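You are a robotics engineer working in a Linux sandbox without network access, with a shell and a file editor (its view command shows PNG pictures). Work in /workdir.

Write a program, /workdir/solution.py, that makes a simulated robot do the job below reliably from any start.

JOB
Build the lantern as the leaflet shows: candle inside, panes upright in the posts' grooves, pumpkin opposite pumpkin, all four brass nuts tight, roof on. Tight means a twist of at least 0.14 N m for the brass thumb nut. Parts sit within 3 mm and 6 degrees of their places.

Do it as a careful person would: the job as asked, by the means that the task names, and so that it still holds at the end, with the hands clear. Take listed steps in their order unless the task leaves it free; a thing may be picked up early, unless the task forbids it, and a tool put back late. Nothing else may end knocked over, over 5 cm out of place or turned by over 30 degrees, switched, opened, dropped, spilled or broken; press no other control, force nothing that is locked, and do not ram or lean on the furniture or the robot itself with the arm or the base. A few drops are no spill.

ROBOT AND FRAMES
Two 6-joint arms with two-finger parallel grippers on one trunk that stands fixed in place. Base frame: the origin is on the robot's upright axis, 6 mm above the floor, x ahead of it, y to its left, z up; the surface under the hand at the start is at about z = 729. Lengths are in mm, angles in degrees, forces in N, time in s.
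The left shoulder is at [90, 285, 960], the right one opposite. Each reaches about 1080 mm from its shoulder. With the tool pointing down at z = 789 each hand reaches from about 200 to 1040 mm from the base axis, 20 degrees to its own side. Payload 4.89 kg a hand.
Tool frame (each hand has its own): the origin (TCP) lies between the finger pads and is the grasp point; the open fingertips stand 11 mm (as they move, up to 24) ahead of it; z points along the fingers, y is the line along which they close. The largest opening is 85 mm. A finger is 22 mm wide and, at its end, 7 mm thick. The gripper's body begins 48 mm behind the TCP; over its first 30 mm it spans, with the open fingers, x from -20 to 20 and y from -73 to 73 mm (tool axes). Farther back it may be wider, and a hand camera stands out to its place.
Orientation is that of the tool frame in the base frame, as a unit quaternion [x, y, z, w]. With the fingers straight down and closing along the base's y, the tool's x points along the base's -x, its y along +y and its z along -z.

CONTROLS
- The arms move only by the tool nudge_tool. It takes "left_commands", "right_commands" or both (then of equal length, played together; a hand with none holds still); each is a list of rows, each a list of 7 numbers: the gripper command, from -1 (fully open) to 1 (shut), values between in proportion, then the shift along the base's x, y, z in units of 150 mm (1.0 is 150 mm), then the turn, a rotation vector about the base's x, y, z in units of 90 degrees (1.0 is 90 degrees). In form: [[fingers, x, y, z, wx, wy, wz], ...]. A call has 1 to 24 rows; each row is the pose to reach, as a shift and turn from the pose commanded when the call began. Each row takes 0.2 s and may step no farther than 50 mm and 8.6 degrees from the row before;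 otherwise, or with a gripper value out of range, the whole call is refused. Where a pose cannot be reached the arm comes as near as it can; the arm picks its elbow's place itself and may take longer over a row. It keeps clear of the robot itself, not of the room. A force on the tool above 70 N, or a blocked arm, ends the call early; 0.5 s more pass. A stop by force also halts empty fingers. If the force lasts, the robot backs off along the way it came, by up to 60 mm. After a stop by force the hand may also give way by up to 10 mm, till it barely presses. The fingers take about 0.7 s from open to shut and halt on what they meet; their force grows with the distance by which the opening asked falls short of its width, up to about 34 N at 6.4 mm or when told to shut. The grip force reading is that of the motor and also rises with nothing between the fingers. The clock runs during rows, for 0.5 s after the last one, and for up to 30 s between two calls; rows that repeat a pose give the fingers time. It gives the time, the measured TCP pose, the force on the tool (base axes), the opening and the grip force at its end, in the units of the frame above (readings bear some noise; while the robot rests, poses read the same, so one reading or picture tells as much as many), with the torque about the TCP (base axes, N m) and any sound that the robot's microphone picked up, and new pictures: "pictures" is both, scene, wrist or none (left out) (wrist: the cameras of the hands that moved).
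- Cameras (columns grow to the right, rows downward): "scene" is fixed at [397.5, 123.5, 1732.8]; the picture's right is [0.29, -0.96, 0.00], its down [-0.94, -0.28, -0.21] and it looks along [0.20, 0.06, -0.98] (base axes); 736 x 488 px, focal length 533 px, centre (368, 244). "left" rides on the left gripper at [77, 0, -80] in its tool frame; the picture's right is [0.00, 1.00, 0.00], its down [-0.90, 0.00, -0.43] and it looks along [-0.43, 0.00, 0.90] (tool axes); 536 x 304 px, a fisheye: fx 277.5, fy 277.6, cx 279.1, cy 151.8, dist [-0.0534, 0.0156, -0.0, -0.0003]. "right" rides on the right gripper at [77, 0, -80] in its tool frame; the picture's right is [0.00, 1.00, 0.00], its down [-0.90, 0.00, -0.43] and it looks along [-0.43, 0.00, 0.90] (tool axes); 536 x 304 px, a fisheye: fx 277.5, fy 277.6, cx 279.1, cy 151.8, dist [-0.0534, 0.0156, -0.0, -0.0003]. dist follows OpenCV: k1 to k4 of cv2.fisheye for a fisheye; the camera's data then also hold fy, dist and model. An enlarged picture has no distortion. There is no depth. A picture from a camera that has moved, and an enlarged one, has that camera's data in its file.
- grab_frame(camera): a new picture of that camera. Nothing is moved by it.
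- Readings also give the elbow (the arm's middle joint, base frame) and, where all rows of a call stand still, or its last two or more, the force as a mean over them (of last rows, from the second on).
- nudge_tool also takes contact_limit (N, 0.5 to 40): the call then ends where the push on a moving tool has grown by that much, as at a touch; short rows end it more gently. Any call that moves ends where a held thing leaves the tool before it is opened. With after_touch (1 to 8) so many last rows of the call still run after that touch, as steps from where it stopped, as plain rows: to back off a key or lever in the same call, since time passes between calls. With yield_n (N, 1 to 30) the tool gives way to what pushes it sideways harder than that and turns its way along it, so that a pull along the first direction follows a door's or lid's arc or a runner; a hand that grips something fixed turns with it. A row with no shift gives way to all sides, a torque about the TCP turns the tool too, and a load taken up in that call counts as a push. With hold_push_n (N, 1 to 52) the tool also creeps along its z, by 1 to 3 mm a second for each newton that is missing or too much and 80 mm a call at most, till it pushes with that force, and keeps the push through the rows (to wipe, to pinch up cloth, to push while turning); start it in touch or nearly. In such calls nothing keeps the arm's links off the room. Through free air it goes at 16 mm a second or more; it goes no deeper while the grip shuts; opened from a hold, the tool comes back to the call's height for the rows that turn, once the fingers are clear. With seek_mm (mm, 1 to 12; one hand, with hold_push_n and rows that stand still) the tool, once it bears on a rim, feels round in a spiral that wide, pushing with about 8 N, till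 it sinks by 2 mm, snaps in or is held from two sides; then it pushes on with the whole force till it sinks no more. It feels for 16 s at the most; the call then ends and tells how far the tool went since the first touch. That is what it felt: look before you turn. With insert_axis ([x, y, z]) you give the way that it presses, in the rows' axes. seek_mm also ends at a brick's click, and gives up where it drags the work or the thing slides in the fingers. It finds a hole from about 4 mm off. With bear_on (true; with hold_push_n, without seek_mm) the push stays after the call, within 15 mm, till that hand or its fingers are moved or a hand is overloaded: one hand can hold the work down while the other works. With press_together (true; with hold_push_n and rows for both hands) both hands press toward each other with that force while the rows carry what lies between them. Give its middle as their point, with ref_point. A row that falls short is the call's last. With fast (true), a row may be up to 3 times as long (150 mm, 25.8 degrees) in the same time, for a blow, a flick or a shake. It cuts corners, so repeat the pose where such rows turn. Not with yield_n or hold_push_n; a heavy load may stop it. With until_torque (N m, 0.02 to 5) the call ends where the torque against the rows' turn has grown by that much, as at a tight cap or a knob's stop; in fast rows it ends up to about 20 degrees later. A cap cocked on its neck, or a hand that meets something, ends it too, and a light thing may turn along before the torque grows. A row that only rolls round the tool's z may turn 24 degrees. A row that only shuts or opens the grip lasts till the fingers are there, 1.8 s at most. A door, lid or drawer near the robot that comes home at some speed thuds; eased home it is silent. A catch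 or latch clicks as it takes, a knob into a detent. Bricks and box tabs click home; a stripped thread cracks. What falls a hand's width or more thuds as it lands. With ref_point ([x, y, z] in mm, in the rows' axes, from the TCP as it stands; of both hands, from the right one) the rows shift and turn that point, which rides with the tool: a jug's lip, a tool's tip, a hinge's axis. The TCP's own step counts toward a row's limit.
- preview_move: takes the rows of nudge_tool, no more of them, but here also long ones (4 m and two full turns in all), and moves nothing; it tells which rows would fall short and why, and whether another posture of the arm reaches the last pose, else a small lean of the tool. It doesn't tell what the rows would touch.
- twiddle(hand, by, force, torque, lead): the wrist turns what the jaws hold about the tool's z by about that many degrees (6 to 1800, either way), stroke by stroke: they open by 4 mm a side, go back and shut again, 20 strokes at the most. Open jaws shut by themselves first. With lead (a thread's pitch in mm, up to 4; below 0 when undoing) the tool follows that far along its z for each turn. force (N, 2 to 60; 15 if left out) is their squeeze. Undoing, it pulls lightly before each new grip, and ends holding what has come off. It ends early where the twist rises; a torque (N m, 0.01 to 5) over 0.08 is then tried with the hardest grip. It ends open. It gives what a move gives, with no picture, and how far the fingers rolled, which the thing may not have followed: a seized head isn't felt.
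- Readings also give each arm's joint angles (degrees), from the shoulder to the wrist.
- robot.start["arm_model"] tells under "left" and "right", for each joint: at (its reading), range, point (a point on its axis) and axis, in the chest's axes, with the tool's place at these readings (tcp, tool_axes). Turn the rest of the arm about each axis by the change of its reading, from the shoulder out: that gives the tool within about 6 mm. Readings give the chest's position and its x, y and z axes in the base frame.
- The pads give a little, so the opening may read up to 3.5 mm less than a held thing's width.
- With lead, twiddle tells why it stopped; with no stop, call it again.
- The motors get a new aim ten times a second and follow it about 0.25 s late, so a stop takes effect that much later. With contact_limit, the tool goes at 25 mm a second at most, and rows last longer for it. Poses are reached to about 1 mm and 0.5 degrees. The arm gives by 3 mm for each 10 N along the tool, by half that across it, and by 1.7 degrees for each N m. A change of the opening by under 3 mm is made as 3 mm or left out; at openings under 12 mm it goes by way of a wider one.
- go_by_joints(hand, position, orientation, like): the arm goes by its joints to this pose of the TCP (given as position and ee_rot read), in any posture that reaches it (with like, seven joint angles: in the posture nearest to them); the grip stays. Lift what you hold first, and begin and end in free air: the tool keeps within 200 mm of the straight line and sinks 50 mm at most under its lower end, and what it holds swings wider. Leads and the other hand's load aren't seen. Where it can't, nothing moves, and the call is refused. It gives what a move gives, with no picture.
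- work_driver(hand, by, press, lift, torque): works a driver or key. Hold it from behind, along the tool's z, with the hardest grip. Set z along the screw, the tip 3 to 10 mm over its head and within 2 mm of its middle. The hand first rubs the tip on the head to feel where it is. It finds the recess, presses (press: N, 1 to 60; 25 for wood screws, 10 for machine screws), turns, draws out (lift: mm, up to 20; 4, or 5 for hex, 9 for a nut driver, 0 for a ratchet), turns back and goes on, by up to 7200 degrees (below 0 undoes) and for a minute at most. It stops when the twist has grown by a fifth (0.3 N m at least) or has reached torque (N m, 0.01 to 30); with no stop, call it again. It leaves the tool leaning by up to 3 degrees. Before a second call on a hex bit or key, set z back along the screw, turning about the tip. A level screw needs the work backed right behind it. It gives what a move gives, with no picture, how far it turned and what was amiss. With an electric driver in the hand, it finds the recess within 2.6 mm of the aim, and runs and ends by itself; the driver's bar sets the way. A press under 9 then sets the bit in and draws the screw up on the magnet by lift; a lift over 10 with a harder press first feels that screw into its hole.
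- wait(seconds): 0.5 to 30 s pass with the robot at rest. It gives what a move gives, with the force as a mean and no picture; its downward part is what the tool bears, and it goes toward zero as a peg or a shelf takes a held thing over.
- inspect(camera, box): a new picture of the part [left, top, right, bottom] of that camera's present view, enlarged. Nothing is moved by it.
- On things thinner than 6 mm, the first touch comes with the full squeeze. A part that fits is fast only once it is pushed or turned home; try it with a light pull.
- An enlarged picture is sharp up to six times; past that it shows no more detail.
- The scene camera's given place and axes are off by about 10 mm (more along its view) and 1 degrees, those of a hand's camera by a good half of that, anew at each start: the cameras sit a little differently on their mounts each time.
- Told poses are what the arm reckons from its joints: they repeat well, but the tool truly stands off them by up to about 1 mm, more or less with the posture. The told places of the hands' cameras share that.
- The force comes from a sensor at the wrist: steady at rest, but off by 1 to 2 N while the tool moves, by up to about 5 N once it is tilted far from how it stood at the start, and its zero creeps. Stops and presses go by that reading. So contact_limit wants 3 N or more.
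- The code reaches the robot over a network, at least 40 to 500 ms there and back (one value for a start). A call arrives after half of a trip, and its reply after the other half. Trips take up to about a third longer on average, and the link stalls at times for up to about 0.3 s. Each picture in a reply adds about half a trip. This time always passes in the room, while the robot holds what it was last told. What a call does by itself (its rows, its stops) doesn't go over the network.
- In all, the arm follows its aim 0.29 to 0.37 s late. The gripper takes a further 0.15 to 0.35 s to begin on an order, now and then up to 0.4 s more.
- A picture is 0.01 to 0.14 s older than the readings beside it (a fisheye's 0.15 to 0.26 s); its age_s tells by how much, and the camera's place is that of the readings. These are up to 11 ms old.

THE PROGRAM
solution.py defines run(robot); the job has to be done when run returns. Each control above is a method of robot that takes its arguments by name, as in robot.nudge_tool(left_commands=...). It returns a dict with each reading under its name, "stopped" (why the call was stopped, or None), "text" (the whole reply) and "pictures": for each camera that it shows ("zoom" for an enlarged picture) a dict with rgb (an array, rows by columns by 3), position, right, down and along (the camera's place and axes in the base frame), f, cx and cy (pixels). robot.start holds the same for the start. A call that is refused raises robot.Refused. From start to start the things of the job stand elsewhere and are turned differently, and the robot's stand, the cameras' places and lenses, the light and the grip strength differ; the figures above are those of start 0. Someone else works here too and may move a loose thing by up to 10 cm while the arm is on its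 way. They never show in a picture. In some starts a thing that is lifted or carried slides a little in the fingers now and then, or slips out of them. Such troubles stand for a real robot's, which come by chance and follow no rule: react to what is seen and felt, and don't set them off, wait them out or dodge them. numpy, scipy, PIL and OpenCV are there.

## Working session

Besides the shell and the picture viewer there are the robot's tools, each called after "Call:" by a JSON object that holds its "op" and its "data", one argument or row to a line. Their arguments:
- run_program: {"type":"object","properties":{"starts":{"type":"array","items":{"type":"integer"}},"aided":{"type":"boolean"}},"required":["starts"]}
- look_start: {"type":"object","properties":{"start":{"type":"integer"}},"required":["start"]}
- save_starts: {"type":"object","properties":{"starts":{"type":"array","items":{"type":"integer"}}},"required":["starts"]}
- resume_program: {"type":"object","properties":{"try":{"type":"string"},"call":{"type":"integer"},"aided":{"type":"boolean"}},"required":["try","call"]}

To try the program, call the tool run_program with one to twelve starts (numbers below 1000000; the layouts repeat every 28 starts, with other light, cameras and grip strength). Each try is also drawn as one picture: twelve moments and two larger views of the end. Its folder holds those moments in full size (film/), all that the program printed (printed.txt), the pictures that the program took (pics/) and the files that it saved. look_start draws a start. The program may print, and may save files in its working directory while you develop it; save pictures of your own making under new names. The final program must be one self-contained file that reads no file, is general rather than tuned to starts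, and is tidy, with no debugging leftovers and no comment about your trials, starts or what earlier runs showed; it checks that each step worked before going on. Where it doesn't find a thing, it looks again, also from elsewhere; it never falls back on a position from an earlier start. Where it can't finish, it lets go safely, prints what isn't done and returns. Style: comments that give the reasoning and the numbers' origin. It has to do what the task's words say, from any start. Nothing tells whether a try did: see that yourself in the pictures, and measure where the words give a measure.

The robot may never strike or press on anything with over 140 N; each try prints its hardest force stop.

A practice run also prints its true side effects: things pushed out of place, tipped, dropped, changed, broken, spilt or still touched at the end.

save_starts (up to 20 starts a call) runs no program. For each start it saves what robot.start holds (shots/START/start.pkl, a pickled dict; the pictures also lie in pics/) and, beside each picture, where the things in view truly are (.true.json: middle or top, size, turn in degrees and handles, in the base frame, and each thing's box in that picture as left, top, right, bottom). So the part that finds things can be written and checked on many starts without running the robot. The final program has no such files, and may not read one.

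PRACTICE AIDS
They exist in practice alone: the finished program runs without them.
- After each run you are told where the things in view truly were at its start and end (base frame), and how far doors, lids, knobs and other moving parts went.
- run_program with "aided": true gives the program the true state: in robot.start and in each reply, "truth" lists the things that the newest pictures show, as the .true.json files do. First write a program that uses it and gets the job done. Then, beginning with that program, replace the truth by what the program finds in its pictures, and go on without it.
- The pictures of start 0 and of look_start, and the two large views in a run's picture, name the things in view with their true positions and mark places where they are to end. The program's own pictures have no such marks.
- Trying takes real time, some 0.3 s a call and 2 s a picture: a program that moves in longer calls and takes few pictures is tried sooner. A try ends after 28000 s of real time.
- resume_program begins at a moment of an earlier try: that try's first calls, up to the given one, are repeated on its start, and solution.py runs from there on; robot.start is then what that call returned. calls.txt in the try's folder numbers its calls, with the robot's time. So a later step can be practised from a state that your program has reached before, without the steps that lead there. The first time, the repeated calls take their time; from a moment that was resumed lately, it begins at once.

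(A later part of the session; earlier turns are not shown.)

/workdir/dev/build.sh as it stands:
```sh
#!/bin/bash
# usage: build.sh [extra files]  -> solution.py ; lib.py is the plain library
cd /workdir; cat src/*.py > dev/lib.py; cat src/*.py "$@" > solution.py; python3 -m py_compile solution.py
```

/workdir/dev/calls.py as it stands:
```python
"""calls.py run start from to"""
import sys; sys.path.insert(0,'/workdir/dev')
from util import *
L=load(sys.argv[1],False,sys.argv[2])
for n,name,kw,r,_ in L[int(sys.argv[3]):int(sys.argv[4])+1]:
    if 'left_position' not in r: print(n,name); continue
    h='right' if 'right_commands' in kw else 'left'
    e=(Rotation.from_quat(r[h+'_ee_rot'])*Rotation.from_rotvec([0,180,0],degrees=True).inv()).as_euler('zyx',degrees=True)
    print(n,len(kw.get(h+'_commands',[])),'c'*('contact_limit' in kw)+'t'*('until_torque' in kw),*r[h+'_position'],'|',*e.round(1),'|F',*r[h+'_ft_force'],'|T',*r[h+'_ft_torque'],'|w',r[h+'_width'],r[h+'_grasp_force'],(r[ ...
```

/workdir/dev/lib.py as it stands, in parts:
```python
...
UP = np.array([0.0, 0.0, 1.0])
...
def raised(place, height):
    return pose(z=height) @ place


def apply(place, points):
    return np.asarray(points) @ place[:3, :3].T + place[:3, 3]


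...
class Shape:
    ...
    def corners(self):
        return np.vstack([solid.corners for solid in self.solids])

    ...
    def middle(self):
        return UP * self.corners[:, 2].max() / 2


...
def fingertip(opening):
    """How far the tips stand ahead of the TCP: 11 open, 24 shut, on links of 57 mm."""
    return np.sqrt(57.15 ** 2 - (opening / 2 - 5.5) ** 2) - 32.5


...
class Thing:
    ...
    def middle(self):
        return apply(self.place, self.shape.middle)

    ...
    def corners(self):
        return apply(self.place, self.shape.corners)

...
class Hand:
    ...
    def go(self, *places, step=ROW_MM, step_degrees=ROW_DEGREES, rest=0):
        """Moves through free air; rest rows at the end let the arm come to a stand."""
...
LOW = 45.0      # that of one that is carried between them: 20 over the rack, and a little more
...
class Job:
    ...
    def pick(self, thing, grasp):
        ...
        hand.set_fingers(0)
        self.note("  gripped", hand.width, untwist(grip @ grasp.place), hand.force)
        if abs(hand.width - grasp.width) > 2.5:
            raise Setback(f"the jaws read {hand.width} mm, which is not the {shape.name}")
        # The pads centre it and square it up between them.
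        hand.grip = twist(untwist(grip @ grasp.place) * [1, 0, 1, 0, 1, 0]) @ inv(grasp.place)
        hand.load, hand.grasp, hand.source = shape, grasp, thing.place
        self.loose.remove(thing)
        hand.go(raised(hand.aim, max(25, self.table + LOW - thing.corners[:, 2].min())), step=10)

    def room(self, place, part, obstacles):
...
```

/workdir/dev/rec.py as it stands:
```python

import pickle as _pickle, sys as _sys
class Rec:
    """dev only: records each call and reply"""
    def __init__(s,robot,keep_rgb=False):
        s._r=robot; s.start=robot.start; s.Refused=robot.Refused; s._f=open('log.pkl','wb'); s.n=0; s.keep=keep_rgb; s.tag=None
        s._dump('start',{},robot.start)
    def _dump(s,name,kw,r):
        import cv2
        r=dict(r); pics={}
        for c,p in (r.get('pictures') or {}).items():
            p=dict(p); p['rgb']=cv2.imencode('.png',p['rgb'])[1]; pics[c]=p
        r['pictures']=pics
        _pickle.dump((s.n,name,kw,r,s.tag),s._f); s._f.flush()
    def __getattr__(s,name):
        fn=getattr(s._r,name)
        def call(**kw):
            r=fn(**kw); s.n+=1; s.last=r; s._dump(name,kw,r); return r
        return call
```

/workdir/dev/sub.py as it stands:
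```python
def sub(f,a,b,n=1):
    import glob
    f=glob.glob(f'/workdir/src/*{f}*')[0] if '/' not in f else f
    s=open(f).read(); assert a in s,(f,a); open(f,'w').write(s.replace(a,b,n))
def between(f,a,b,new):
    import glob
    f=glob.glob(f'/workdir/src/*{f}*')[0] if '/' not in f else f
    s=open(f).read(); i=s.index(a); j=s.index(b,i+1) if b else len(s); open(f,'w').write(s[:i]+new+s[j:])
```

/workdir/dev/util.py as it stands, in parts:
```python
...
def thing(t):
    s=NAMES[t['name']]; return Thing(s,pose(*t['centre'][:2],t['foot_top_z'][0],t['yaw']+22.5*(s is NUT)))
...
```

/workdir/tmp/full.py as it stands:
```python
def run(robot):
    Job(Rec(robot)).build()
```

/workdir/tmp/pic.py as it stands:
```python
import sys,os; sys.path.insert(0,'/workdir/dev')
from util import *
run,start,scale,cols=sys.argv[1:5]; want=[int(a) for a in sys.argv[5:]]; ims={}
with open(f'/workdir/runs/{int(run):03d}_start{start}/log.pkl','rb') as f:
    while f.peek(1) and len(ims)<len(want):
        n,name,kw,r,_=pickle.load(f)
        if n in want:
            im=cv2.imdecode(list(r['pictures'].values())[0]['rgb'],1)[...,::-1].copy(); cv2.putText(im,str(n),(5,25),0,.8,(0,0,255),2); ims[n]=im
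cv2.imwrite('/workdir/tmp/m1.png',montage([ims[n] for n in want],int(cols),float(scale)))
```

```bash
cd /workdir && cp -r src tmp/src_040; python3 dev/digest.py 40 107 | cut -c1-330; python3 dev/digest.py 40 106 -q | cut -c1-300;  python3 dev/digest.py 40 | grep twists | sed 's/.*twists//'; python3 dev/digest.py 40 | awk '{n=gsub(/ v[0-9-]/," v"); if(n>5) print n,$1,$2}'
```

```text
== 040_start107
 leaflet.53 lantern?.87 cal13 leaflet.60
77 candle?.83/.77 v-0 sits.59/0.30
101 post?.95/.90 v3 v0 ok
131 post?.87/.75 v0 ok
156 post?.90/.95 SLID(q0.82 0.12 28.2) v0 ok
179 post?.87/.66 v3 v3 v0 ok
213 pumpkin?.93/.76 v-0 ok
233 pumpkin?.93/.76 v-0 ok
255 leaf?.89/.83 SLID(q0.6 -0.07 24.33) ft-1.58 lan.11(-0.33 0.66 -0.24) lan.24(-14.73 -18.57 -18.66) !!the left hand did not arrive: stopped in row 12 (left hand): the held thing left the tool;
296 strays.40/.39 leaf?.56/.35 ANY.96t0 leaf?.53/.32 ANY.96t0 leaf?.95/.77 leaf?.93/.85t90 stop9(y68 l35>l0) v0
336 strays.83/.82 leaf?.41/.38 ANY.98t0 leaf?.51/.64 ANY.98t0 leaf?.68/.86 ANY.93t0 ag.53(-0.92 0.25) lan.16(4.46 1.31 -1.09) lan.23(-11.45 -16.31 -14.49) leaflet.52 lantern?.17 lantern?.72 v-0 ok
412 leaf?.93/.95 v-0 ok
434 frame?.88/.90 !!the left hand did not arrive: stopped in row 5 (left hand): the held thing left the tool; 
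469 strays.37/.18 frame?.30/.17 ANY.00t0 frame?.90/.90 v1 ok
500 nut?.85/.85 v-0 gap0.01 tw0.22x5 ok
543 nut?.86/.79 cal11 nut?.86/.76 stop4(y14 l0>l15) v1
588 nut?.83/.84 v0 gap-0.00 tw0.23x4 ok
633 nut?.88/.79 stop4(y-9 l15>l0) v0
650 nut?.86/.92 v-0 gap0.01 tw0.21x4 ok
695 nut?.84/.92 v-0 gap-0.00 tw0.19x3 ok
740 roof?.73/.00 v0 sits.92/0.15 !!The lantern is built. twists 0.22 0.23 0.21 0.19
== 040_start106
99 post?.88/.71 !!the left hand did not arrive: stopped in row 13 (left hand): the held thing left the tool;
135 strays.99/.21 post?.57/.54t90 ANY.95t90 stop14(y104 l54>l68) ag.67(0.04 0.94) !!the left hand did not arrive: stopped in row 19 (left hand): the held thing left the tool;
183 strays.63/.18 post?.42/.06t90 ANY.00t0 post?.90/.73 ANY.98t0 v3 v0 ok
358 leaf?.93/.95 ag.69(-0.27 -0.32) !!the left hand did not arrive: stopped in row 5 (left hand): the held thing left the tool; 
394 strays.39/.99 leaf?.35/.00 ANY.22t0 leaf?.44/.00 ANY.77t110 stop18(y2 l20>l60) !!the jaws read 0.0 mm, which is not the leaf pane.
449 strays.18/.97 leaf?.53/.00 ANY.78t111 stop17(y5 l20>l60) ag.13(-2.88 -0.63) !!the leaf pane is not as it was seen.
487 strays.10/.15 leaf?.96/.95 ANY.00t0 ag.69(-0.05 -0.12) TURN(q0.77|q0.84 0.21 -1.41 0.1) v-0 ok
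552 leaf?.29/.60 ANY.77t90 stop8(y-1 l45>l0) v1
795 roof?.71/.00 ANY.84t0 v0 sits.93/0.36 !!The lantern is built. twists 0.22 0.23 0.25 0.23
 0.16 0.17 0.17 0.16 0.16 0.16 0.18 0.19 0.18 0.17 0.18 0.18 0.17 0.18 0.18 0.18
 0.24 0.22 0.23 0.25
 0.25 0.21 0.23 0.23
 0.25 0.23 0.22 0.23
 0.21 0.21 0.19 0.2 0.24 0.18 0.19 0.21 0.2 0.19
 0.19 0.21 0.17 0.19 0.21 0.18 0.18 0.19 0.19 0.2 0.19 0.21
 0.22 0.23 0.25 0.23
 0.22 0.23 0.21 0.19
 0.25 0.24 0.23 0.24
 0.23 0.21 0.25 0.21
 0.15 0.17 0.16 0.17 0.16 0.15 0.16 0.17 0.16 0.18 0.18 0.16 0.16 0.17 0.17 0.17
 0.25 0.26 0.24 0.25
8 156 post?.89/.88
6 244 post?.87/.81
7 98 post?.93/.82
6 210 post?.88/.65
8 99 post?.95/.80
6 234 post?.95/.90
6 168 post?.90/.84
```

```bash
cd /workdir && awk '$1>=250 && $1<=275' runs/040_start107/notes.txt | cut -c1-200; python3 dev/calls.py 40 107 256 272 | cut -c1-220; python3 tmp/pic.py 40 107 0.6 4 252 258 266 267
```

```text
250   lowered [0.00 0.00] [0.36 0.02] -0.22 [0.11 0.13 -0.22]
254   lantern 0.68 [-0.03 -0.13 -0.08]
255   sits 0.86 0.56 [-1.10 -0.47 -0.03 0.03 -0.00 -0.01] 498.80
255 checkpoint
257 leaf pane? 0.89 0.83 [573.98 397.28 743.90 0.00 0.00 84.10] 0.00
257   cost 0.87
260   again 0.77 [0.56 0.68 0.26 0.00 -0.02 -0.13]
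264   gripped 4.00 [0.42 -0.00 -0.21 0.32 -0.04 -0.13] [-0.42 -0.11 0.77]
265   low [11.70 -77.40] [11.70 -77.40] [116.94 -157.38]
269   load [-0.07 0.06 24.33 -0.15 0.00 0.14] 0.60 0.69 [2.03 0.02 -0.79 0.03 -1.31 0.20] 4.00
269   foot 0.90 [-1.58 -0.02 -0.00]
270   lantern 0.11 [-0.33 0.66 -0.24]
270   lantern 0.24 [-14.73 -18.57 -18.66]
256 6  534.2 396.2 957.5 | -0.1 -0.2 -0.2 |F -0.6 -0.4 -0.2 |T 0.05 -0.1 0.0 |w 85.2 0.0 
257 inspect
258 12  574.4 396.9 918.0 | 84.0 0.3 0.0 |F -0.4 -0.3 0.6 |T 0.02 -0.07 0.01 |w 15.1 0.1 
259 6 c 574.3 396.9 865.1 | 83.8 0.3 0.0 |F -0.5 0.2 0.7 |T -0.05 -0.08 0.0 |w 15.1 0.1 
260 inspect
261 4 c 574.0 397.5 827.7 | 83.8 0.3 0.0 |F -0.4 -0.2 0.4 |T 0.01 -0.06 0.01 |w 15.1 0.0 
262 2  573.9 397.5 824.6 | 83.8 0.3 0.0 |F -0.5 0.6 0.6 |T -0.11 -0.08 0.01 |w 15.1 0.1 
263 3  573.4 398.3 824.5 | 83.8 0.3 0.0 |F -0.6 -0.2 0.8 |T 0.01 -0.1 0.0 |w 15.1 0.0 
264 3  573.3 398.3 824.5 | 83.8 -0.1 0.2 |F -0.6 -0.2 0.8 |T 0.03 -0.04 0.0 |w 4.0 29.3 
265 4  573.3 398.3 863.6 | 84.0 -0.2 0.2 |F -0.5 0.2 0.1 |T -0.04 -0.05 -0.02 |w 4.0 29.1 
266 4  584.9 320.4 864.2 | 84.4 -0.0 0.3 |F 0.0 3.1 2.8 |T 0.15 0.01 0.19 |w 4.0 29.6 
267 5  584.6 320.6 973.5 | 84.1 0.0 -0.2 |F -0.3 -0.1 -0.5 |T 0.0 -0.05 -0.01 |w 4.0 29.4 
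268 23  651.5 230.7 973.0 | -76.4 0.3 0.1 |F -1.0 0.2 0.8 |T -0.05 -0.14 0.0 |w 4.0 29.4 
269 inspect
270 inspect
271 16  463.1 488.3 1012.8 | -14.9 -0.1 0.1 |F -0.4 0.4 0.4 |T -0.05 -0.06 -0.01 |w 0.0 25.4 row 12 : the held thing left the tool; t
272 3  462.9 488.4 1012.8 | -14.9 -0.1 0.1 |F -0.2 -0.4 0.2 |T 0.05 -0.03 0.0 |w 10.8 0.0 Traceback (most recent call last):
  File "/workdir/tmp/pic.py", line 8, in <module>
    im=cv2.imdecode(list(r['pictures'].values())[0]['rgb'],1)[...,::-1].copy(); cv2.putText(im,str(n),(5,25),0,.8,(0,0,255),2); ims[n]=im
                    ~~~~~~~~~~~~~~~~~~~~~~~~~~~~^^^
IndexError: list index out of range
```

View /workdir/tmp/m1.png

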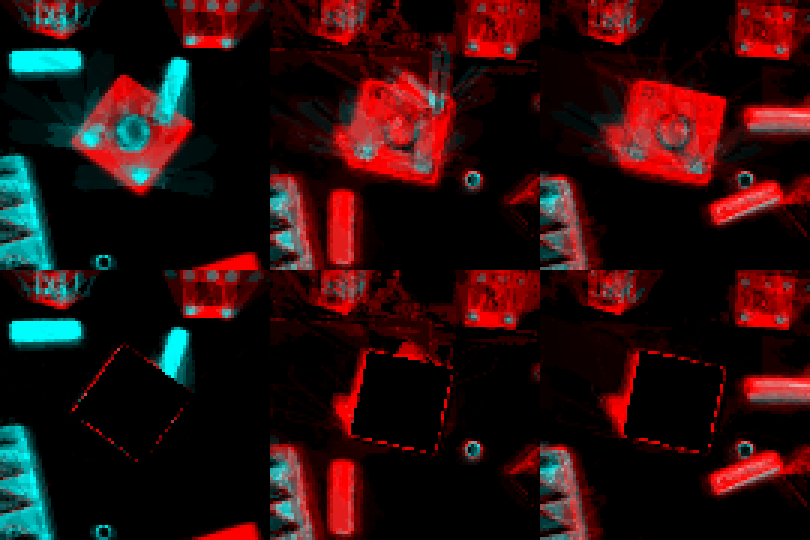

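```bash
cd /workdir && ls runs/040_start107/film; python3 tmp/pic.py 40 107 0.55 4 254 257 269 270; awk '$1>=296 && $1<=325' runs/040_start107/notes.txt | grep "pane?" | cut -c1-200
```

```text
00_0s.png
01_51s.png
02_108s.png
03_154s.png
04_249s.png
05_391s.png
06_613s.png
07_804s.png
08_998s.png
09_1168s.png
10_1451s.png
11_1719s.png
298 leaf pane? 0.56 0.35 [715.36 296.99 743.77 0.00 0.00 85.88] 0.00
306 leaf pane? 0.53 0.32 [715.54 297.50 743.77 0.00 0.00 85.83] 0.00
314 leaf pane? 0.95 0.77 [716.61 313.15 743.77 0.00 0.00 85.82] 0.00
316 leaf pane? 0.93 0.85 [590.43 581.76 739.82 22.14 115.39 115.39] 90.00
```

View /workdir/tmp/m1.png

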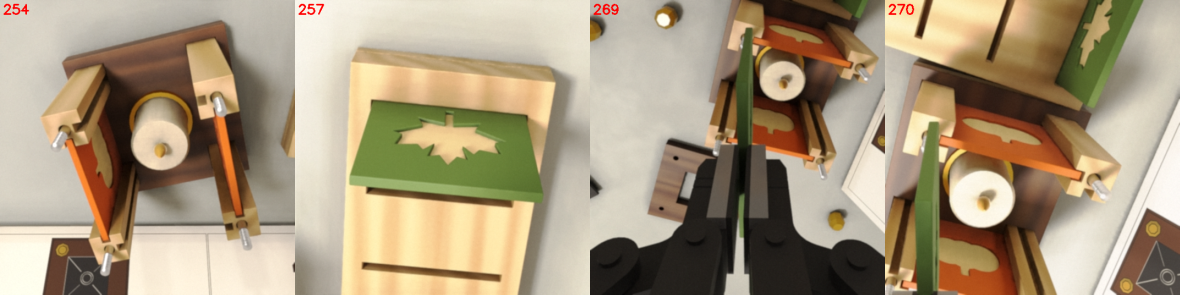

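```bash
cd /workdir && cat > tmp/e.py <<'EOF'
from sub import *
sub('40_','''        hand.go(raised(hand.aim, max(25, self.table + LOW - thing.corners[:, 2].min())), step=10)
''','''        # A part that is held deep may slide down by more than the 20 mm that LOW allows for.
        depth = 2 * shape.middle[2] - apply(grasp.place, fingertip(grasp.width) * UP)[2]
        hand.go(raised(hand.aim, max(25, self.table + LOW + max(0, depth - 20) - thing.corners[:, 2].min())), step=10)
''')
EOF
PYTHONPATH=dev python3 tmp/e.py && dev/build.sh dev/rec.py dev/hooks.py tmp/full.py
```

```text
(no output)
```

Call:
{"op": "run_program", "data": {
  "starts": [110,111,112,113,114,115,116,117,118,119,120,121]
}}

```text
start 110: the program ran to its end; ended at 1359 s after 534 calls; force stops 0; side effects: none; picture: runs/041_start110/film.png
truly, at the start (base frame, mm): lantern base middle [616.0, 119.0, 794.0], turned -64.0 degrees; grooved post middle [488.0, 402.0, 776.0], turned -60.0 degrees; grooved post middle [534.0, 374.0, 776.0], turned 34.0 degrees; grooved post middle [580.0, 395.0, 776.0], turned -111.0 degrees; grooved post middle [658.0, 492.0, 776.0], turned -151.0 degrees; pumpkin pane middle [662.0, 312.0, 780.0], turned -89.0 degrees; leaf pane middle [618.0, 311.0, 780.0], turned -89.0 degrees; pumpkin pane middle [706.0, 312.0, 780.0], turned -89.0 degrees; leaf pane middle [750.0, 312.0, 780.0], turned -89.0 degrees; battery candle middle [633.0, -24.0, 762.0], turned -63.0 degrees; lantern frame middle [469.0, -59.0, 736.0], turned -148.0 degrees; lantern roof middle [534.0, -185.0, 752.0], turned 78.0 degrees; brass thumb nut middle [748.0, -84.0, 741.0], turned -176.0 degrees; brass thumb nut middle [718.0, -13.0, 741.0], turned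 -80.0 degrees; brass thumb nut middle [698.0, 229.0, 741.0], turned -54.0 degrees; brass thumb nut middle [645.0, -124.0, 741.0], turned 65.0 degrees
truly, at the end (base frame, mm): lantern base middle [619.0, 118.0, 794.0], turned -66.0 degrees; grooved post middle [598.0, 65.0, 791.0], turned 24.0 degrees; grooved post middle [671.0, 98.0, 791.0], turned 114.0 degrees; grooved post middle [566.0, 139.0, 791.0], turned -66.0 degrees; grooved post middle [639.0, 171.0, 791.0], turned -156.0 degrees; pumpkin pane middle [603.0, 155.0, 792.0], turned 23.0 degrees; leaf pane middle [581.0, 103.0, 792.0], turned -66.0 degrees; pumpkin pane middle [634.0, 81.0, 792.0], turned 23.0 degrees; leaf pane middle [656.0, 135.0, 792.0], turned -66.0 degrees; battery candle middle [618.0, 119.0, 779.0], turned -40.0 degrees; lantern frame middle [619.0, 118.0, 841.0], turned -156.0 degrees; lantern roof middle [619.0, 118.0, 860.0], turned 114.0 degrees; brass thumb nut middle [598.0, 66.0, 855.0], turned 176.0 degrees; brass thumb nut middle [671.0, 98.0, 855.0], turned -97.0 degrees; brass thumb nut middle [639.0, 171.0, 855.0], turned -7.0 degrees; brass thumb nut middle [566.0, 139.0, 855.0], turned 34.0 degrees
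The lantern is built.

start 111: the program ran to its end; ended at 1566 s after 632 calls; force stops 0; side effects: none; picture: runs/041_start111/film.png
truly, at the start (base frame, mm): lantern base middle [521.0, 76.0, 807.0], turned 30.0 degrees; grooved post middle [583.0, 372.0, 790.0], turned -75.0 degrees; grooved post middle [467.0, 420.0, 790.0], turned 1.0 degrees; grooved post middle [595.0, 329.0, 790.0], turned -85.0 degrees; grooved post middle [536.0, 439.0, 790.0], turned -150.0 degrees; pumpkin pane middle [609.0, 229.0, 794.0], turned -95.0 degrees; leaf pane middle [565.0, 233.0, 794.0], turned -95.0 degrees; pumpkin pane middle [652.0, 225.0, 794.0], turned -95.0 degrees; leaf pane middle [696.0, 221.0, 794.0], turned -95.0 degrees; battery candle middle [489.0, -197.0, 775.0], turned 24.0 degrees; lantern frame middle [808.0, -212.0, 750.0], turned 141.0 degrees; lantern roof middle [509.0, -73.0, 765.0], turned 122.0 degrees; brass thumb nut middle [580.0, -88.0, 754.0], turned 4.0 degrees; brass thumb nut middle [630.0, -34.0, 754.0], turned 30.0 degrees; brass thumb nut middle [655.0, -158.0, 754.0], turned 3.0 degrees; brass thumb nut middle [659.0, 63.0, 754.0], turned -80.0 degrees
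truly, at the end (base frame, mm): lantern base middle [522.0, 74.0, 807.0], turned 28.0 degrees; grooved post middle [467.0, 90.0, 804.0], turned -62.0 degrees; grooved post middle [505.0, 20.0, 804.0], turned 28.0 degrees; grooved post middle [576.0, 58.0, 804.0], turned 118.0 degrees; grooved post middle [538.0, 129.0, 804.0], turned -152.0 degrees; pumpkin pane middle [540.0, 39.0, 805.0], turned -152.0 degrees; pumpkin pane middle [503.0, 109.0, 805.0], turned -152.0 degrees; leaf pane middle [486.0, 56.0, 805.0], turned 119.0 degrees; lantern frame middle [522.0, 74.0, 854.0], turned -152.0 degrees; lantern roof middle [522.0, 75.0, 874.0], turned 118.0 degrees; brass thumb nut middle [538.0, 129.0, 869.0], turned -4.0 degrees; brass thumb nut middle [576.0, 58.0, 869.0], turned -2.0 degrees; brass thumb nut middle [468.0, 91.0, 869.0], turned -4.0 degrees; brass thumb nut middle [505.0, 20.0, 869.0], turned -45.0 degrees; tail feather middle [541.0, -517.0, 798.0], turned -90.0 degrees; tail feather middle [541.0, -473.0, 798.0], turned -90.0 degrees
Setback: the frame is not as it was seen.
Setback: the left hand did not arrive: stopped in row 5 (left hand): the held thing left the tool; the commanded pose is now the measured one.
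The lantern is built.

start 112: the program ran to its end; ended at 1295 s after 590 calls; force stops 0; side effects: none; picture: runs/041_start112/film.png
truly, at the start (base frame, mm): lantern base middle [554.0, 93.0, 805.0], turned -45.0 degrees; grooved post middle [491.0, 405.0, 788.0], turned -82.0 degrees; grooved post middle [585.0, 523.0, 788.0], turned 22.0 degrees; grooved post middle [757.0, 448.0, 788.0], turned -89.0 degrees; grooved post middle [706.0, 506.0, 788.0], turned 177.0 degrees; pumpkin pane middle [579.0, 304.0, 792.0], turned -127.0 degrees; leaf pane middle [544.0, 330.0, 792.0], turned -127.0 degrees; pumpkin pane middle [614.0, 277.0, 792.0], turned -127.0 degrees; leaf pane middle [649.0, 250.0, 792.0], turned -127.0 degrees; battery candle middle [694.0, 26.0, 773.0], turned 180.0 degrees; lantern frame middle [621.0, -90.0, 748.0], turned -6.0 degrees; lantern roof middle [736.0, -44.0, 763.0], turned 88.0 degrees; brass thumb nut middle [706.0, 145.0, 752.0], turned -146.0 degrees; brass thumb nut middle [369.0, -21.0, 752.0], turned -86.0 degrees; brass thumb nut middle [570.0, -184.0, 752.0], turned 92.0 degrees; brass thumb nut middle [755.0, 85.0, 752.0], turned -169.0 degrees
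truly, at the end (base frame, mm): lantern base middle [556.0, 95.0, 805.0], turned -47.0 degrees; grooved post middle [554.0, 38.0, 802.0], turned 43.0 degrees; grooved post middle [499.0, 98.0, 802.0], turned -47.0 degrees; grooved post middle [558.0, 152.0, 802.0], turned -137.0 degrees; grooved post middle [612.0, 93.0, 802.0], turned 132.0 degrees; pumpkin pane middle [585.0, 123.0, 803.0], turned 132.0 degrees; leaf pane middle [583.0, 66.0, 803.0], turned -137.0 degrees; pumpkin pane middle [526.0, 69.0, 803.0], turned 132.0 degrees; leaf pane middle [529.0, 125.0, 803.0], turned -137.0 degrees; battery candle middle [556.0, 96.0, 791.0], turned 150.0 degrees; lantern frame middle [556.0, 96.0, 852.0], turned -47.0 degrees; lantern roof middle [556.0, 96.0, 872.0], turned 133.0 degrees; brass thumb nut middle [500.0, 97.0, 867.0], turned -124.0 degrees; brass thumb nut middle [613.0, 93.0, 867.0], turned -79.0 degrees; brass thumb nut middle [554.0, 39.0, 867.0], turned 56.0 degrees; brass thumb nut middle [558.0, 152.0, 867.0], turned -171.0 degrees
The lantern is built.

start 113: the program ran to its end; ended at 1313 s after 601 calls; force stops 0; side effects: none; picture: runs/041_start113/film.png
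truly, at the start (base frame, mm): lantern base middle [654.0, 109.0, 804.0], turned -89.0 degrees; grooved post middle [487.0, 408.0, 786.0], turned -109.0 degrees; grooved post middle [493.0, 462.0, 786.0], turned -27.0 degrees; grooved post middle [593.0, 405.0, 786.0], turned -60.0 degrees; grooved post middle [531.0, 404.0, 786.0], turned 155.0 degrees; pumpkin pane middle [628.0, 285.0, 790.0], turned -112.0 degrees; leaf pane middle [587.0, 301.0, 790.0], turned -112.0 degrees; pumpkin pane middle [669.0, 268.0, 790.0], turned -112.0 degrees; leaf pane middle [709.0, 252.0, 790.0], turned -112.0 degrees; battery candle middle [575.0, -216.0, 772.0], turned -77.0 degrees; lantern frame middle [577.0, -71.0, 746.0], turned 103.0 degrees; lantern roof middle [442.0, 69.0, 762.0], turned 138.0 degrees; brass thumb nut middle [516.0, -192.0, 751.0], turned -168.0 degrees; brass thumb nut middle [547.0, 26.0, 751.0], turned 85.0 degrees; brass thumb nut middle [729.0, 19.0, 751.0], turned -99.0 degrees; brass thumb nut middle [709.0, -85.0, 751.0], turned 62.0 degrees
truly, at the end (base frame, mm): lantern base middle [654.0, 108.0, 804.0], turned -91.0 degrees; grooved post middle [693.0, 67.0, 801.0], turned 89.0 degrees; grooved post middle [613.0, 69.0, 801.0], turned -1.0 degrees; grooved post middle [615.0, 149.0, 801.0], turned -91.0 degrees; grooved post middle [695.0, 147.0, 801.0], turned 179.0 degrees; pumpkin pane middle [652.0, 68.0, 802.0], turned 179.0 degrees; leaf pane middle [694.0, 107.0, 802.0], turned 89.0 degrees; pumpkin pane middle [654.0, 147.0, 802.0], turned 179.0 degrees; leaf pane middle [614.0, 109.0, 802.0], turned 89.0 degrees; battery candle middle [653.0, 107.0, 789.0], turned -85.0 degrees; lantern frame middle [654.0, 108.0, 851.0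], turned 89.0 degrees; lantern roof middle [654.0, 107.0, 870.0], turned 179.0 degrees; brass thumb nut middle [613.0, 69.0, 865.0], turned -166.0 degrees; brass thumb nut middle [693.0, 67.0, 865.0], turned 16.0 degrees; brass thumb nut middle [695.0, 147.0, 865.0], turned 148.0 degrees; brass thumb nut middle [615.0, 149.0, 865.0], turned 59.0 degrees
The lantern is built.

start 114: the program ran to its end; ended at 1458 s after 685 calls; force stops 0; side effects: none; picture: runs/041_start114/film.png
truly, at the start (base frame, mm): lantern base middle [564.0, 176.0, 803.0], turned 41.0 degrees; grooved post middle [504.0, 438.0, 785.0], turned -85.0 degrees; grooved post middle [486.0, 522.0, 785.0], turned -22.0 degrees; grooved post middle [600.0, 483.0, 785.0], turned -94.0 degrees; grooved post middle [658.0, 554.0, 785.0], turned -152.0 degrees; pumpkin pane middle [525.0, 330.0, 789.0], turned -82.0 degrees; leaf pane middle [481.0, 324.0, 789.0], turned -82.0 degrees; pumpkin pane middle [568.0, 337.0, 789.0], turned -82.0 degrees; leaf pane middle [612.0, 343.0, 789.0], turned -82.0 degrees; battery candle middle [478.0, -54.0, 771.0], turned 45.0 degrees; lantern frame middle [612.0, -51.0, 745.0], turned -75.0 degrees; lantern roof middle [702.0, 160.0, 761.0], turned 30.0 degrees; brass thumb nut middle [656.0, 63.0, 750.0], turned 38.0 degrees; brass thumb nut middle [403.0, 90.0, 750.0], turned -16.0 degrees; brass thumb nut middle [741.0, 52.0, 750.0], turned 45.0 degrees; brass thumb nut middle [399.0, -112.0, 750.0], turned -103.0 degrees
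truly, at the end (base frame, mm): lantern base middle [564.0, 173.0, 803.0], turned 40.0 degrees; grooved post middle [508.0, 178.0, 800.0], turned -50.0 degrees; grooved post middle [559.0, 116.0, 800.0], turned 40.0 degrees; grooved post middle [620.0, 168.0, 800.0], turned 130.0 degrees; grooved post middle [569.0, 229.0, 800.0], turned -141.0 degrees; pumpkin pane middle [589.0, 141.0, 801.0], turned 40.0 degrees; leaf pane middle [533.0, 147.0, 801.0], turned -50.0 degrees; pumpkin pane middle [538.0, 203.0, 801.0], turned 40.0 degrees; leaf pane middle [594.0, 199.0, 801.0], turned -50.0 degrees; lantern frame middle [565.0, 173.0, 850.0], turned -50.0 degrees; lantern roof middle [564.0, 172.0, 869.0], turned 40.0 degrees; brass thumb nut middle [569.0, 229.0, 864.0], turned 7.0 degrees; brass thumb nut middle [508.0, 178.0, 864.0], turned -37.0 degrees; brass thumb nut middle [559.0, 117.0, 864.0], turned 8.0 degrees; brass thumb nut middle [620.0, 168.0, 864.0], turned -122.0 degrees; tail feather middle [589.0, -429.0, 793.0], turned -88.0 degrees
Setback: the roof is not as it was seen.
The lantern is built.

start 115: the program ran to its end; ended at 1491 s after 661 calls; force stops 0; side effects: none; picture: runs/041_start115/film.png
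truly, at the start (base frame, mm): lantern base middle [644.0, 253.0, 803.0], turned -15.0 degrees; grooved post middle [528.0, 541.0, 786.0], turned -55.0 degrees; grooved post middle [460.0, 476.0, 786.0], turned 11.0 degrees; grooved post middle [605.0, 526.0, 786.0], turned -49.0 degrees; grooved post middle [657.0, 524.0, 786.0], turned 143.0 degrees; pumpkin pane middle [609.0, 412.0, 790.0], turned -96.0 degrees; leaf pane middle [565.0, 416.0, 790.0], turned -96.0 degrees; pumpkin pane middle [653.0, 407.0, 790.0], turned -96.0 degrees; leaf pane middle [696.0, 403.0, 790.0], turned -96.0 degrees; battery candle middle [827.0, -60.0, 771.0], turned 35.0 degrees; lantern frame middle [618.0, 42.0, 746.0], turned -93.0 degrees; lantern roof middle [744.0, 96.0, 761.0], turned 142.0 degrees; brass thumb nut middle [760.0, -25.0, 750.0], turned 26.0 degrees; brass thumb nut middle [646.0, -54.0, 750.0], turned 53.0 degrees; brass thumb nut middle [660.0, 145.0, 750.0], turned -93.0 degrees; brass thumb nut middle [484.0, -3.0, 750.0], turned -68.0 degrees
truly, at the end (base frame, mm): lantern base middle [643.0, 253.0, 803.0], turned -16.0 degrees; grooved post middle [615.0, 303.0, 800.0], turned -106.0 degrees; grooved post middle [593.0, 226.0, 800.0], turned -17.0 degrees; grooved post middle [669.0, 203.0, 800.0], turned 73.0 degrees; grooved post middle [692.0, 280.0, 800.0], turned 163.0 degrees; pumpkin pane middle [654.0, 291.0, 801.0], turned 164.0 degrees; leaf pane middle [680.0, 242.0, 801.0], turned -107.0 degrees; pumpkin pane middle [631.0, 214.0, 801.0], turned 164.0 degrees; leaf pane middle [604.0, 264.0, 801.0], turned -107.0 degrees; lantern frame middle [643.0, 253.0, 850.0], turned -106.0 degrees; lantern roof middle [643.0, 253.0, 870.0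], turned 164.0 degrees; brass thumb nut middle [593.0, 226.0, 865.0], turned 0.0 degrees; brass thumb nut middle [670.0, 203.0, 865.0], turned 42.0 degrees; brass thumb nut middle [616.0, 302.0, 865.0], turned 131.0 degrees; brass thumb nut middle [692.0, 280.0, 865.0], turned -93.0 degrees; pane holder middle [631.0, 410.0, 752.0], turned -96.0 degrees
Setback: the nut has turned in the fingers.
The lantern is built.

start 116: the program ran to its end; ended at 1456 s after 630 calls; force stops 0; side effects: none; picture: runs/041_start116/film.png
truly, at the start (base frame, mm): lantern base middle [615.0, 242.0, 803.0], turned -85.0 degrees; grooved post middle [655.0, 412.0, 786.0], turned -101.0 degrees; grooved post middle [500.0, 482.0, 786.0], turned 47.0 degrees; grooved post middle [720.0, 509.0, 786.0], turned -47.0 degrees; grooved post middle [659.0, 516.0, 786.0], turned -178.0 degrees; pumpkin pane middle [503.0, 402.0, 790.0], turned -89.0 degrees; leaf pane middle [459.0, 401.0, 790.0], turned -89.0 degrees; pumpkin pane middle [547.0, 403.0, 790.0], turned -89.0 degrees; leaf pane middle [591.0, 403.0, 790.0], turned -89.0 degrees; battery candle middle [624.0, 115.0, 771.0], turned 17.0 degrees; lantern frame middle [461.0, 162.0, 746.0], turned -74.0 degrees; lantern roof middle [580.0, 29.0, 761.0], turned 56.0 degrees; brass thumb nut middle [662.0, -2.0, 750.0], turned -120.0 degrees; brass thumb nut middle [458.0, 39.0, 750.0], turned -15.0 degrees; brass thumb nut middle [724.0, -92.0, 750.0], turned -67.0 degrees; brass thumb nut middle [466.0, -41.0, 750.0], turned 42.0 degrees
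truly, at the end (base frame, mm): lantern base middle [616.0, 242.0, 803.0], turned -88.0 degrees; grooved post middle [575.0, 280.0, 800.0], turned -87.0 degrees; grooved post middle [657.0, 203.0, 800.0], turned 92.0 degrees; grooved post middle [578.0, 200.0, 800.0], turned 1.0 degrees; grooved post middle [655.0, 283.0, 800.0], turned -178.0 degrees; pumpkin pane middle [614.0, 281.0, 801.0], turned 2.0 degrees; leaf pane middle [657.0, 243.0, 801.0], turned -88.0 degrees; pumpkin pane middle [618.0, 202.0, 801.0], turned 2.0 degrees; leaf pane middle [577.0, 240.0, 801.0], turned -88.0 degrees; battery candle middle [616.0, 242.0, 789.0], turned 18.0 degrees; lantern frame middle [617.0, 242.0, 850.0], turned -88.0 degrees; lantern roof middle [617.0, 242.0, 870.0], turned 92.0 degrees; brass thumb nut middle [655.0, 283.0, 865.0], turned -119.0 degrees; brass thumb nut middle [575.0, 280.0, 865.0], turned -28.0 degrees; brass thumb nut middle [658.0, 203.0, 865.0], turned -28.0 degrees; brass thumb nut middle [578.0, 200.0, 865.0], turned 15.0 degrees
The lantern is built.

start 117: the program ran to its end; ended at 1337 s after 583 calls; force stops 0; side effects: none; picture: runs/041_start117/film.png
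truly, at the start (base frame, mm): lantern base middle [659.0, 117.0, 805.0], turned -2.0 degrees; grooved post middle [461.0, 225.0, 788.0], turned -115.0 degrees; grooved post middle [505.0, 314.0, 788.0], turned 28.0 degrees; grooved post middle [553.0, 383.0, 788.0], turned -61.0 degrees; grooved post middle [715.0, 398.0, 788.0], turned 135.0 degrees; pumpkin pane middle [616.0, 283.0, 792.0], turned -93.0 degrees; leaf pane middle [572.0, 285.0, 792.0], turned -93.0 degrees; pumpkin pane middle [660.0, 281.0, 792.0], turned -93.0 degrees; leaf pane middle [704.0, 279.0, 792.0], turned -93.0 degrees; battery candle middle [623.0, -62.0, 774.0], turned -24.0 degrees; lantern frame middle [494.0, -112.0, 748.0], turned -179.0 degrees; lantern roof middle [736.0, 2.0, 764.0], turned 86.0 degrees; brass thumb nut middle [586.0, 1.0, 753.0], turned -86.0 degrees; brass thumb nut middle [459.0, 91.0, 753.0], turned 35.0 degrees; brass thumb nut middle [667.0, -250.0, 753.0], turned 5.0 degrees; brass thumb nut middle [524.0, -205.0, 753.0], turned 0.0 degrees
truly, at the end (base frame, mm): lantern base middle [664.0, 118.0, 805.0], turned -5.0 degrees; grooved post middle [621.0, 81.0, 803.0], turned -5.0 degrees; grooved post middle [700.0, 74.0, 803.0], turned 85.0 degrees; grooved post middle [627.0, 161.0, 803.0], turned -95.0 degrees; grooved post middle [707.0, 155.0, 803.0], turned 176.0 degrees; pumpkin pane middle [660.0, 78.0, 804.0], turned 175.0 degrees; leaf pane middle [624.0, 121.0, 804.0], turned -95.0 degrees; pumpkin pane middle [667.0, 158.0, 804.0], turned 175.0 degrees; leaf pane middle [704.0, 114.0, 804.0], turned -95.0 degrees; battery candle middle [663.0, 118.0, 791.0], turned -28.0 degrees; lantern frame middle [664.0, 118.0, 853.0], turned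 175.0 degrees; lantern roof middle [664.0, 118.0, 872.0], turned -5.0 degrees; brass thumb nut middle [707.0, 154.0, 867.0], turned -124.0 degrees; brass thumb nut middle [700.0, 75.0, 867.0], turned 8.0 degrees; brass thumb nut middle [620.0, 82.0, 867.0], turned 13.0 degrees; brass thumb nut middle [627.0, 161.0, 867.0], turned -37.0 degrees
The lantern is built.

start 118: the program ran to its end; ended at 1358 s after 623 calls; force stops 0; side effects: none; picture: runs/041_start118/film.png
truly, at the start (base frame, mm): lantern base middle [478.0, -160.0, 801.0], turned -166.0 degrees; grooved post middle [661.0, 271.0, 784.0], turned -62.0 degrees; grooved post middle [627.0, 439.0, 784.0], turned -20.0 degrees; grooved post middle [710.0, 305.0, 784.0], turned -110.0 degrees; grooved post middle [582.0, 434.0, 784.0], turned 157.0 degrees; pumpkin pane middle [573.0, 148.0, 788.0], turned -62.0 degrees; leaf pane middle [534.0, 128.0, 788.0], turned -62.0 degrees; pumpkin pane middle [611.0, 169.0, 788.0], turned -62.0 degrees; leaf pane middle [650.0, 190.0, 788.0], turned -62.0 degrees; battery candle middle [597.0, -202.0, 769.0], turned -130.0 degrees; lantern frame middle [448.0, -323.0, 744.0], turned 179.0 degrees; lantern roof middle [685.0, -164.0, 759.0], turned -34.0 degrees; brass thumb nut middle [874.0, -182.0, 748.0], turned 104.0 degrees; brass thumb nut middle [757.0, -251.0, 748.0], turned 111.0 degrees; brass thumb nut middle [722.0, -13.0, 748.0], turned 32.0 degrees; brass thumb nut middle [593.0, -56.0, 748.0], turned -149.0 degrees
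truly, at the end (base frame, mm): lantern base middle [475.0, -161.0, 801.0], turned -168.0 degrees; grooved post middle [428.0, -130.0, 798.0], turned -78.0 degrees; grooved post middle [444.0, -209.0, 798.0], turned 13.0 degrees; grooved post middle [506.0, -114.0, 798.0], turned -167.0 degrees; grooved post middle [522.0, -192.0, 798.0], turned 103.0 degrees; pumpkin pane middle [483.0, -200.0, 799.0], turned 12.0 degrees; leaf pane middle [436.0, -169.0, 799.0], turned -78.0 degrees; pumpkin pane middle [466.0, -122.0, 799.0], turned 12.0 degrees; leaf pane middle [514.0, -153.0, 799.0], turned -78.0 degrees; battery candle middle [475.0, -161.0, 787.0], turned -147.0 degrees; lantern frame middle [475.0, -161.0, 848.0], turned -168.0 degrees; lantern roof middle [475.0, -161.0, 868.0], turned 12.0 degrees; brass thumb nut middle [444.0, -209.0, 863.0], turned 21.0 degrees; brass thumb nut middle [428.0, -130.0, 863.0], turned 114.0 degrees; brass thumb nut middle [506.0, -114.0, 863.0], turned 26.0 degrees; brass thumb nut middle [523.0, -192.0, 863.0], turned -111.0 degrees
The lantern is built.

start 119: the program ran to its end; ended at 1422 s after 676 calls; force stops 0; side effects: none; picture: runs/041_start119/film.png
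truly, at the start (base frame, mm): lantern base middle [697.0, 231.0, 792.0], turned 127.0 degrees; grooved post middle [585.0, 447.0, 775.0], turned -110.0 degrees; grooved post middle [597.0, 528.0, 775.0], turned 31.0 degrees; grooved post middle [573.0, 396.0, 775.0], turned -109.0 degrees; grooved post middle [775.0, 546.0, 775.0], turned -176.0 degrees; pumpkin pane middle [690.0, 412.0, 779.0], turned -78.0 degrees; leaf pane middle [647.0, 403.0, 779.0], turned -78.0 degrees; pumpkin pane middle [733.0, 421.0, 779.0], turned -78.0 degrees; leaf pane middle [776.0, 430.0, 779.0], turned -78.0 degrees; battery candle middle [533.0, 207.0, 760.0], turned -125.0 degrees; lantern frame middle [637.0, 55.0, 735.0], turned -82.0 degrees; lantern roof middle [515.0, -96.0, 750.0], turned 123.0 degrees; brass thumb nut middle [417.0, 42.0, 739.0], turned -73.0 degrees; brass thumb nut middle [734.0, 100.0, 739.0], turned 112.0 degrees; brass thumb nut middle [743.0, 15.0, 739.0], turned 120.0 degrees; brass thumb nut middle [506.0, 12.0, 739.0], turned 174.0 degrees
truly, at the end (base frame, mm): lantern base middle [696.0, 229.0, 792.0], turned 126.0 degrees; grooved post middle [704.0, 285.0, 789.0], turned -145.0 degrees; grooved post middle [686.0, 173.0, 789.0], turned 36.0 degrees; grooved post middle [640.0, 239.0, 789.0], turned -54.0 degrees; grooved post middle [751.0, 221.0, 789.0], turned -143.0 degrees; pumpkin pane middle [718.0, 196.0, 790.0], turned 36.0 degrees; leaf pane middle [663.0, 206.0, 790.0], turned -54.0 degrees; pumpkin pane middle [672.0, 261.0, 790.0], turned 36.0 degrees; leaf pane middle [727.0, 253.0, 790.0], turned -54.0 degrees; battery candle middle [695.0, 229.0, 778.0], turned -91.0 degrees; lantern frame middle [695.0, 230.0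, 839.0], turned -54.0 degrees; lantern roof middle [695.0, 230.0, 859.0], turned 126.0 degrees; brass thumb nut middle [687.0, 174.0, 854.0], turned -87.0 degrees; brass thumb nut middle [705.0, 285.0, 854.0], turned 5.0 degrees; brass thumb nut middle [640.0, 238.0, 854.0], turned 97.0 degrees; brass thumb nut middle [752.0, 220.0, 854.0], turned 139.0 degrees
Setback: the left hand did not arrive: stopped in row 1 (left hand): the held thing left the tool; the commanded pose is now the measured one.
The lantern is built.

start 120: the program did not end by itself; ended at 75 s after 53 calls; force stops 0; side effects: none; picture: runs/041_start120/film.png
truly, at the start (base frame, mm): lantern base middle [704.0, 94.0, 798.0], turned 168.0 degrees; grooved post middle [559.0, 379.0, 781.0], turned -99.0 degrees; grooved post middle [525.0, 431.0, 781.0], turned -10.0 degrees; grooved post middle [653.0, 382.0, 781.0], turned -93.0 degrees; grooved post middle [712.0, 296.0, 781.0], turned 154.0 degrees; pumpkin pane middle [527.0, 261.0, 785.0], turned -78.0 degrees; leaf pane middle [484.0, 252.0, 785.0], turned -78.0 degrees; pumpkin pane middle [570.0, 270.0, 785.0], turned -78.0 degrees; leaf pane middle [613.0, 279.0, 785.0], turned -78.0 degrees; battery candle middle [717.0, -170.0, 767.0], turned -40.0 degrees; lantern frame middle [422.0, -52.0, 741.0], turned -38.0 degrees; lantern roof middle [608.0, -83.0, 757.0], turned 39.0 degrees; brass thumb nut middle [638.0, -1.0, 746.0], turned -52.0 degrees; brass thumb nut middle [745.0, -102.0, 746.0], turned -132.0 degrees; brass thumb nut middle [671.0, -229.0, 746.0], turned 55.0 degrees; brass thumb nut middle [519.0, -241.0, 746.0], turned 151.0 degrees
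truly, at the end (base frame, mm): lantern base middle [704.0, 94.0, 798.0], turned 168.0 degrees; grooved post middle [559.0, 379.0, 781.0], turned -99.0 degrees; grooved post middle [525.0, 431.0, 781.0], turned -10.0 degrees; grooved post middle [653.0, 382.0, 781.0], turned -93.0 degrees; grooved post middle [712.0, 296.0, 781.0], turned 154.0 degrees; pumpkin pane middle [527.0, 261.0, 785.0], turned -78.0 degrees; leaf pane middle [484.0, 252.0, 785.0], turned -78.0 degrees; pumpkin pane middle [570.0, 270.0, 785.0], turned -78.0 degrees; leaf pane middle [613.0, 279.0, 785.0], turned -78.0 degrees; battery candle middle [717.0, -170.0, 767.0], turned -40.0 degrees; lantern frame middle [422.0, -52.0, 741.0], turned -38.0 degrees; lantern roof middle [608.0, -83.0, 757.0], turned 39.0 degrees; brass thumb nut middle [638.0, -1.0, 746.0], turned -52.0 degrees; brass thumb nut middle [745.0, -102.0, 746.0], turned -132.0 degrees; brass thumb nut middle [671.0, -229.0, 746.0], turned 55.0 degrees; brass thumb nut middle [519.0, -241.0, 746.0], turned 151.0 degrees

start 121: the program ran to its end; ended at 1735 s after 739 calls; force stops 0; side effects: none; picture: runs/041_start121/film.png
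truly, at the start (base frame, mm): lantern base middle [602.0, 155.0, 790.0], turned 94.0 degrees; grooved post middle [515.0, 404.0, 773.0], turned -105.0 degrees; grooved post middle [519.0, 467.0, 773.0], turned -12.0 degrees; grooved post middle [741.0, 408.0, 773.0], turned -103.0 degrees; grooved post middle [640.0, 415.0, 773.0], turned 138.0 degrees; pumpkin pane middle [599.0, 297.0, 777.0], turned -71.0 degrees; leaf pane middle [557.0, 283.0, 777.0], turned -71.0 degrees; pumpkin pane middle [640.0, 312.0, 777.0], turned -71.0 degrees; leaf pane middle [682.0, 326.0, 777.0], turned -71.0 degrees; battery candle middle [631.0, -164.0, 758.0], turned 154.0 degrees; lantern frame middle [512.0, -78.0, 733.0], turned -81.0 degrees; lantern roof middle [718.0, 58.0, 748.0], turned -2.0 degrees; brass thumb nut middle [461.0, 177.0, 737.0], turned 141.0 degrees; brass thumb nut middle [519.0, 67.0, 737.0], turned -108.0 degrees; brass thumb nut middle [672.0, -23.0, 737.0], turned 32.0 degrees; brass thumb nut middle [614.0, 53.0, 737.0], turned -82.0 degrees
truly, at the end (base frame, mm): lantern base middle [603.0, 154.0, 790.0], turned 92.0 degrees; grooved post middle [562.0, 193.0, 787.0], turned -87.0 degrees; grooved post middle [564.0, 112.0, 787.0], turned 2.0 degrees; grooved post middle [642.0, 195.0, 787.0], turned -178.0 degrees; grooved post middle [644.0, 115.0, 787.0], turned 92.0 degrees; pumpkin pane middle [604.0, 114.0, 788.0], turned 1.0 degrees; leaf pane middle [564.0, 152.0, 788.0], turned 92.0 degrees; pumpkin pane middle [601.0, 194.0, 788.0], turned 1.0 degrees; leaf pane middle [644.0, 154.0, 788.0], turned -89.0 degrees; battery candle middle [603.0, 153.0, 776.0], turned 177.0 degrees; lantern frame middle [604.0, 154.0, 837.0],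 turned -88.0 degrees; lantern roof middle [604.0, 153.0, 857.0], turned 2.0 degrees; brass thumb nut middle [645.0, 115.0, 852.0], turned 152.0 degrees; brass thumb nut middle [565.0, 113.0, 852.0], turned -165.0 degrees; brass thumb nut middle [562.0, 192.0, 852.0], turned 17.0 degrees; brass thumb nut middle [642.0, 195.0, 852.0], turned -28.0 degrees
Setback: the candle is not as it was seen.
Setback: the left hand did not arrive: stopped in row 5 (left hand): the held thing left the tool; the commanded pose is now the measured one.
The lantern is built.
```

```bash
cd /workdir; ls -la --time-style=full-iso runs/041_start120 | cut -c24-; cat runs/041_start120/notes.txt runs/041_start120/printed.txt; tail -3 runs/041_start120/calls.txt | cut -c1-200; dmesg 2>/dev/null | tail -5; cat /sys/fs/cgroup/memory.events /sys/fs/cgroup/memory.peak /sys/fs/cgroup/memory.max 2>/dev/null; free -m; cat dev/rec.py
```

```text
ent    4096 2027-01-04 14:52:24.823440128 +0000 .
ent    4096 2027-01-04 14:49:12.779432028 +0000 ..
ent    1055 1970-01-01 00:00:00.000000000 +0000 calls.txt
ent    4096 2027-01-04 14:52:24.809728340 +0000 film
ent 1549116 1970-01-01 00:00:00.000000000 +0000 film.png
ent    9285 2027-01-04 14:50:02.951434144 +0000 fits.pkl
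ent 9666836 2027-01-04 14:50:10.678552042 +0000 log.pkl
ent     110 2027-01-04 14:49:31.331432810 +0000 notes.txt
ent    4096 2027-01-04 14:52:19.469315820 +0000 pics
ent       0 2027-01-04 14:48:57.494664547 +0000 printed.txt
ent  106119 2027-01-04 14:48:57.211378384 +0000 solution.py
25 leaflet 0.63 [810.20 81.10 735.00 0.00 0.00 -6.00]
27 lantern? 0.90 [703.75 98.66 733.48 0.19 0.03 -12.23]
51 71.5 s inspect
52 74.8 s nudge_tool
53 75.0 s inspect
               total        used        free      shared  buff/cache   available
Mem:            3984         389        3456          13         400        3594
Swap:              0           0           0

import pickle as _pickle, sys as _sys
class Rec:
    """dev only: records each call and reply"""
    def __init__(s,robot,keep_rgb=False):
        s._r=robot; s.start=robot.start; s.Refused=robot.Refused; s._f=open('log.pkl','wb'); s.n=0; s.keep=keep_rgb; s.tag=None
        s._dump('start',{},robot.start)
    def _dump(s,name,kw,r):
        import cv2
        r=dict(r); pics={}
        for c,p in (r.get('pictures') or {}).items():
            p=dict(p); p['rgb']=cv2.imencode('.png',p['rgb'])[1]; pics[c]=p
        r['pictures']=pics
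        _pickle.dump((s.n,name,kw,r,s.tag),s._f); s._f.flush()
    def __getattr__(s,name):
        fn=getattr(s._r,name)
        def call(**kw):
            r=fn(**kw); s.n+=1; s.last=r; s._dump(name,kw,r); return r
        return call
```

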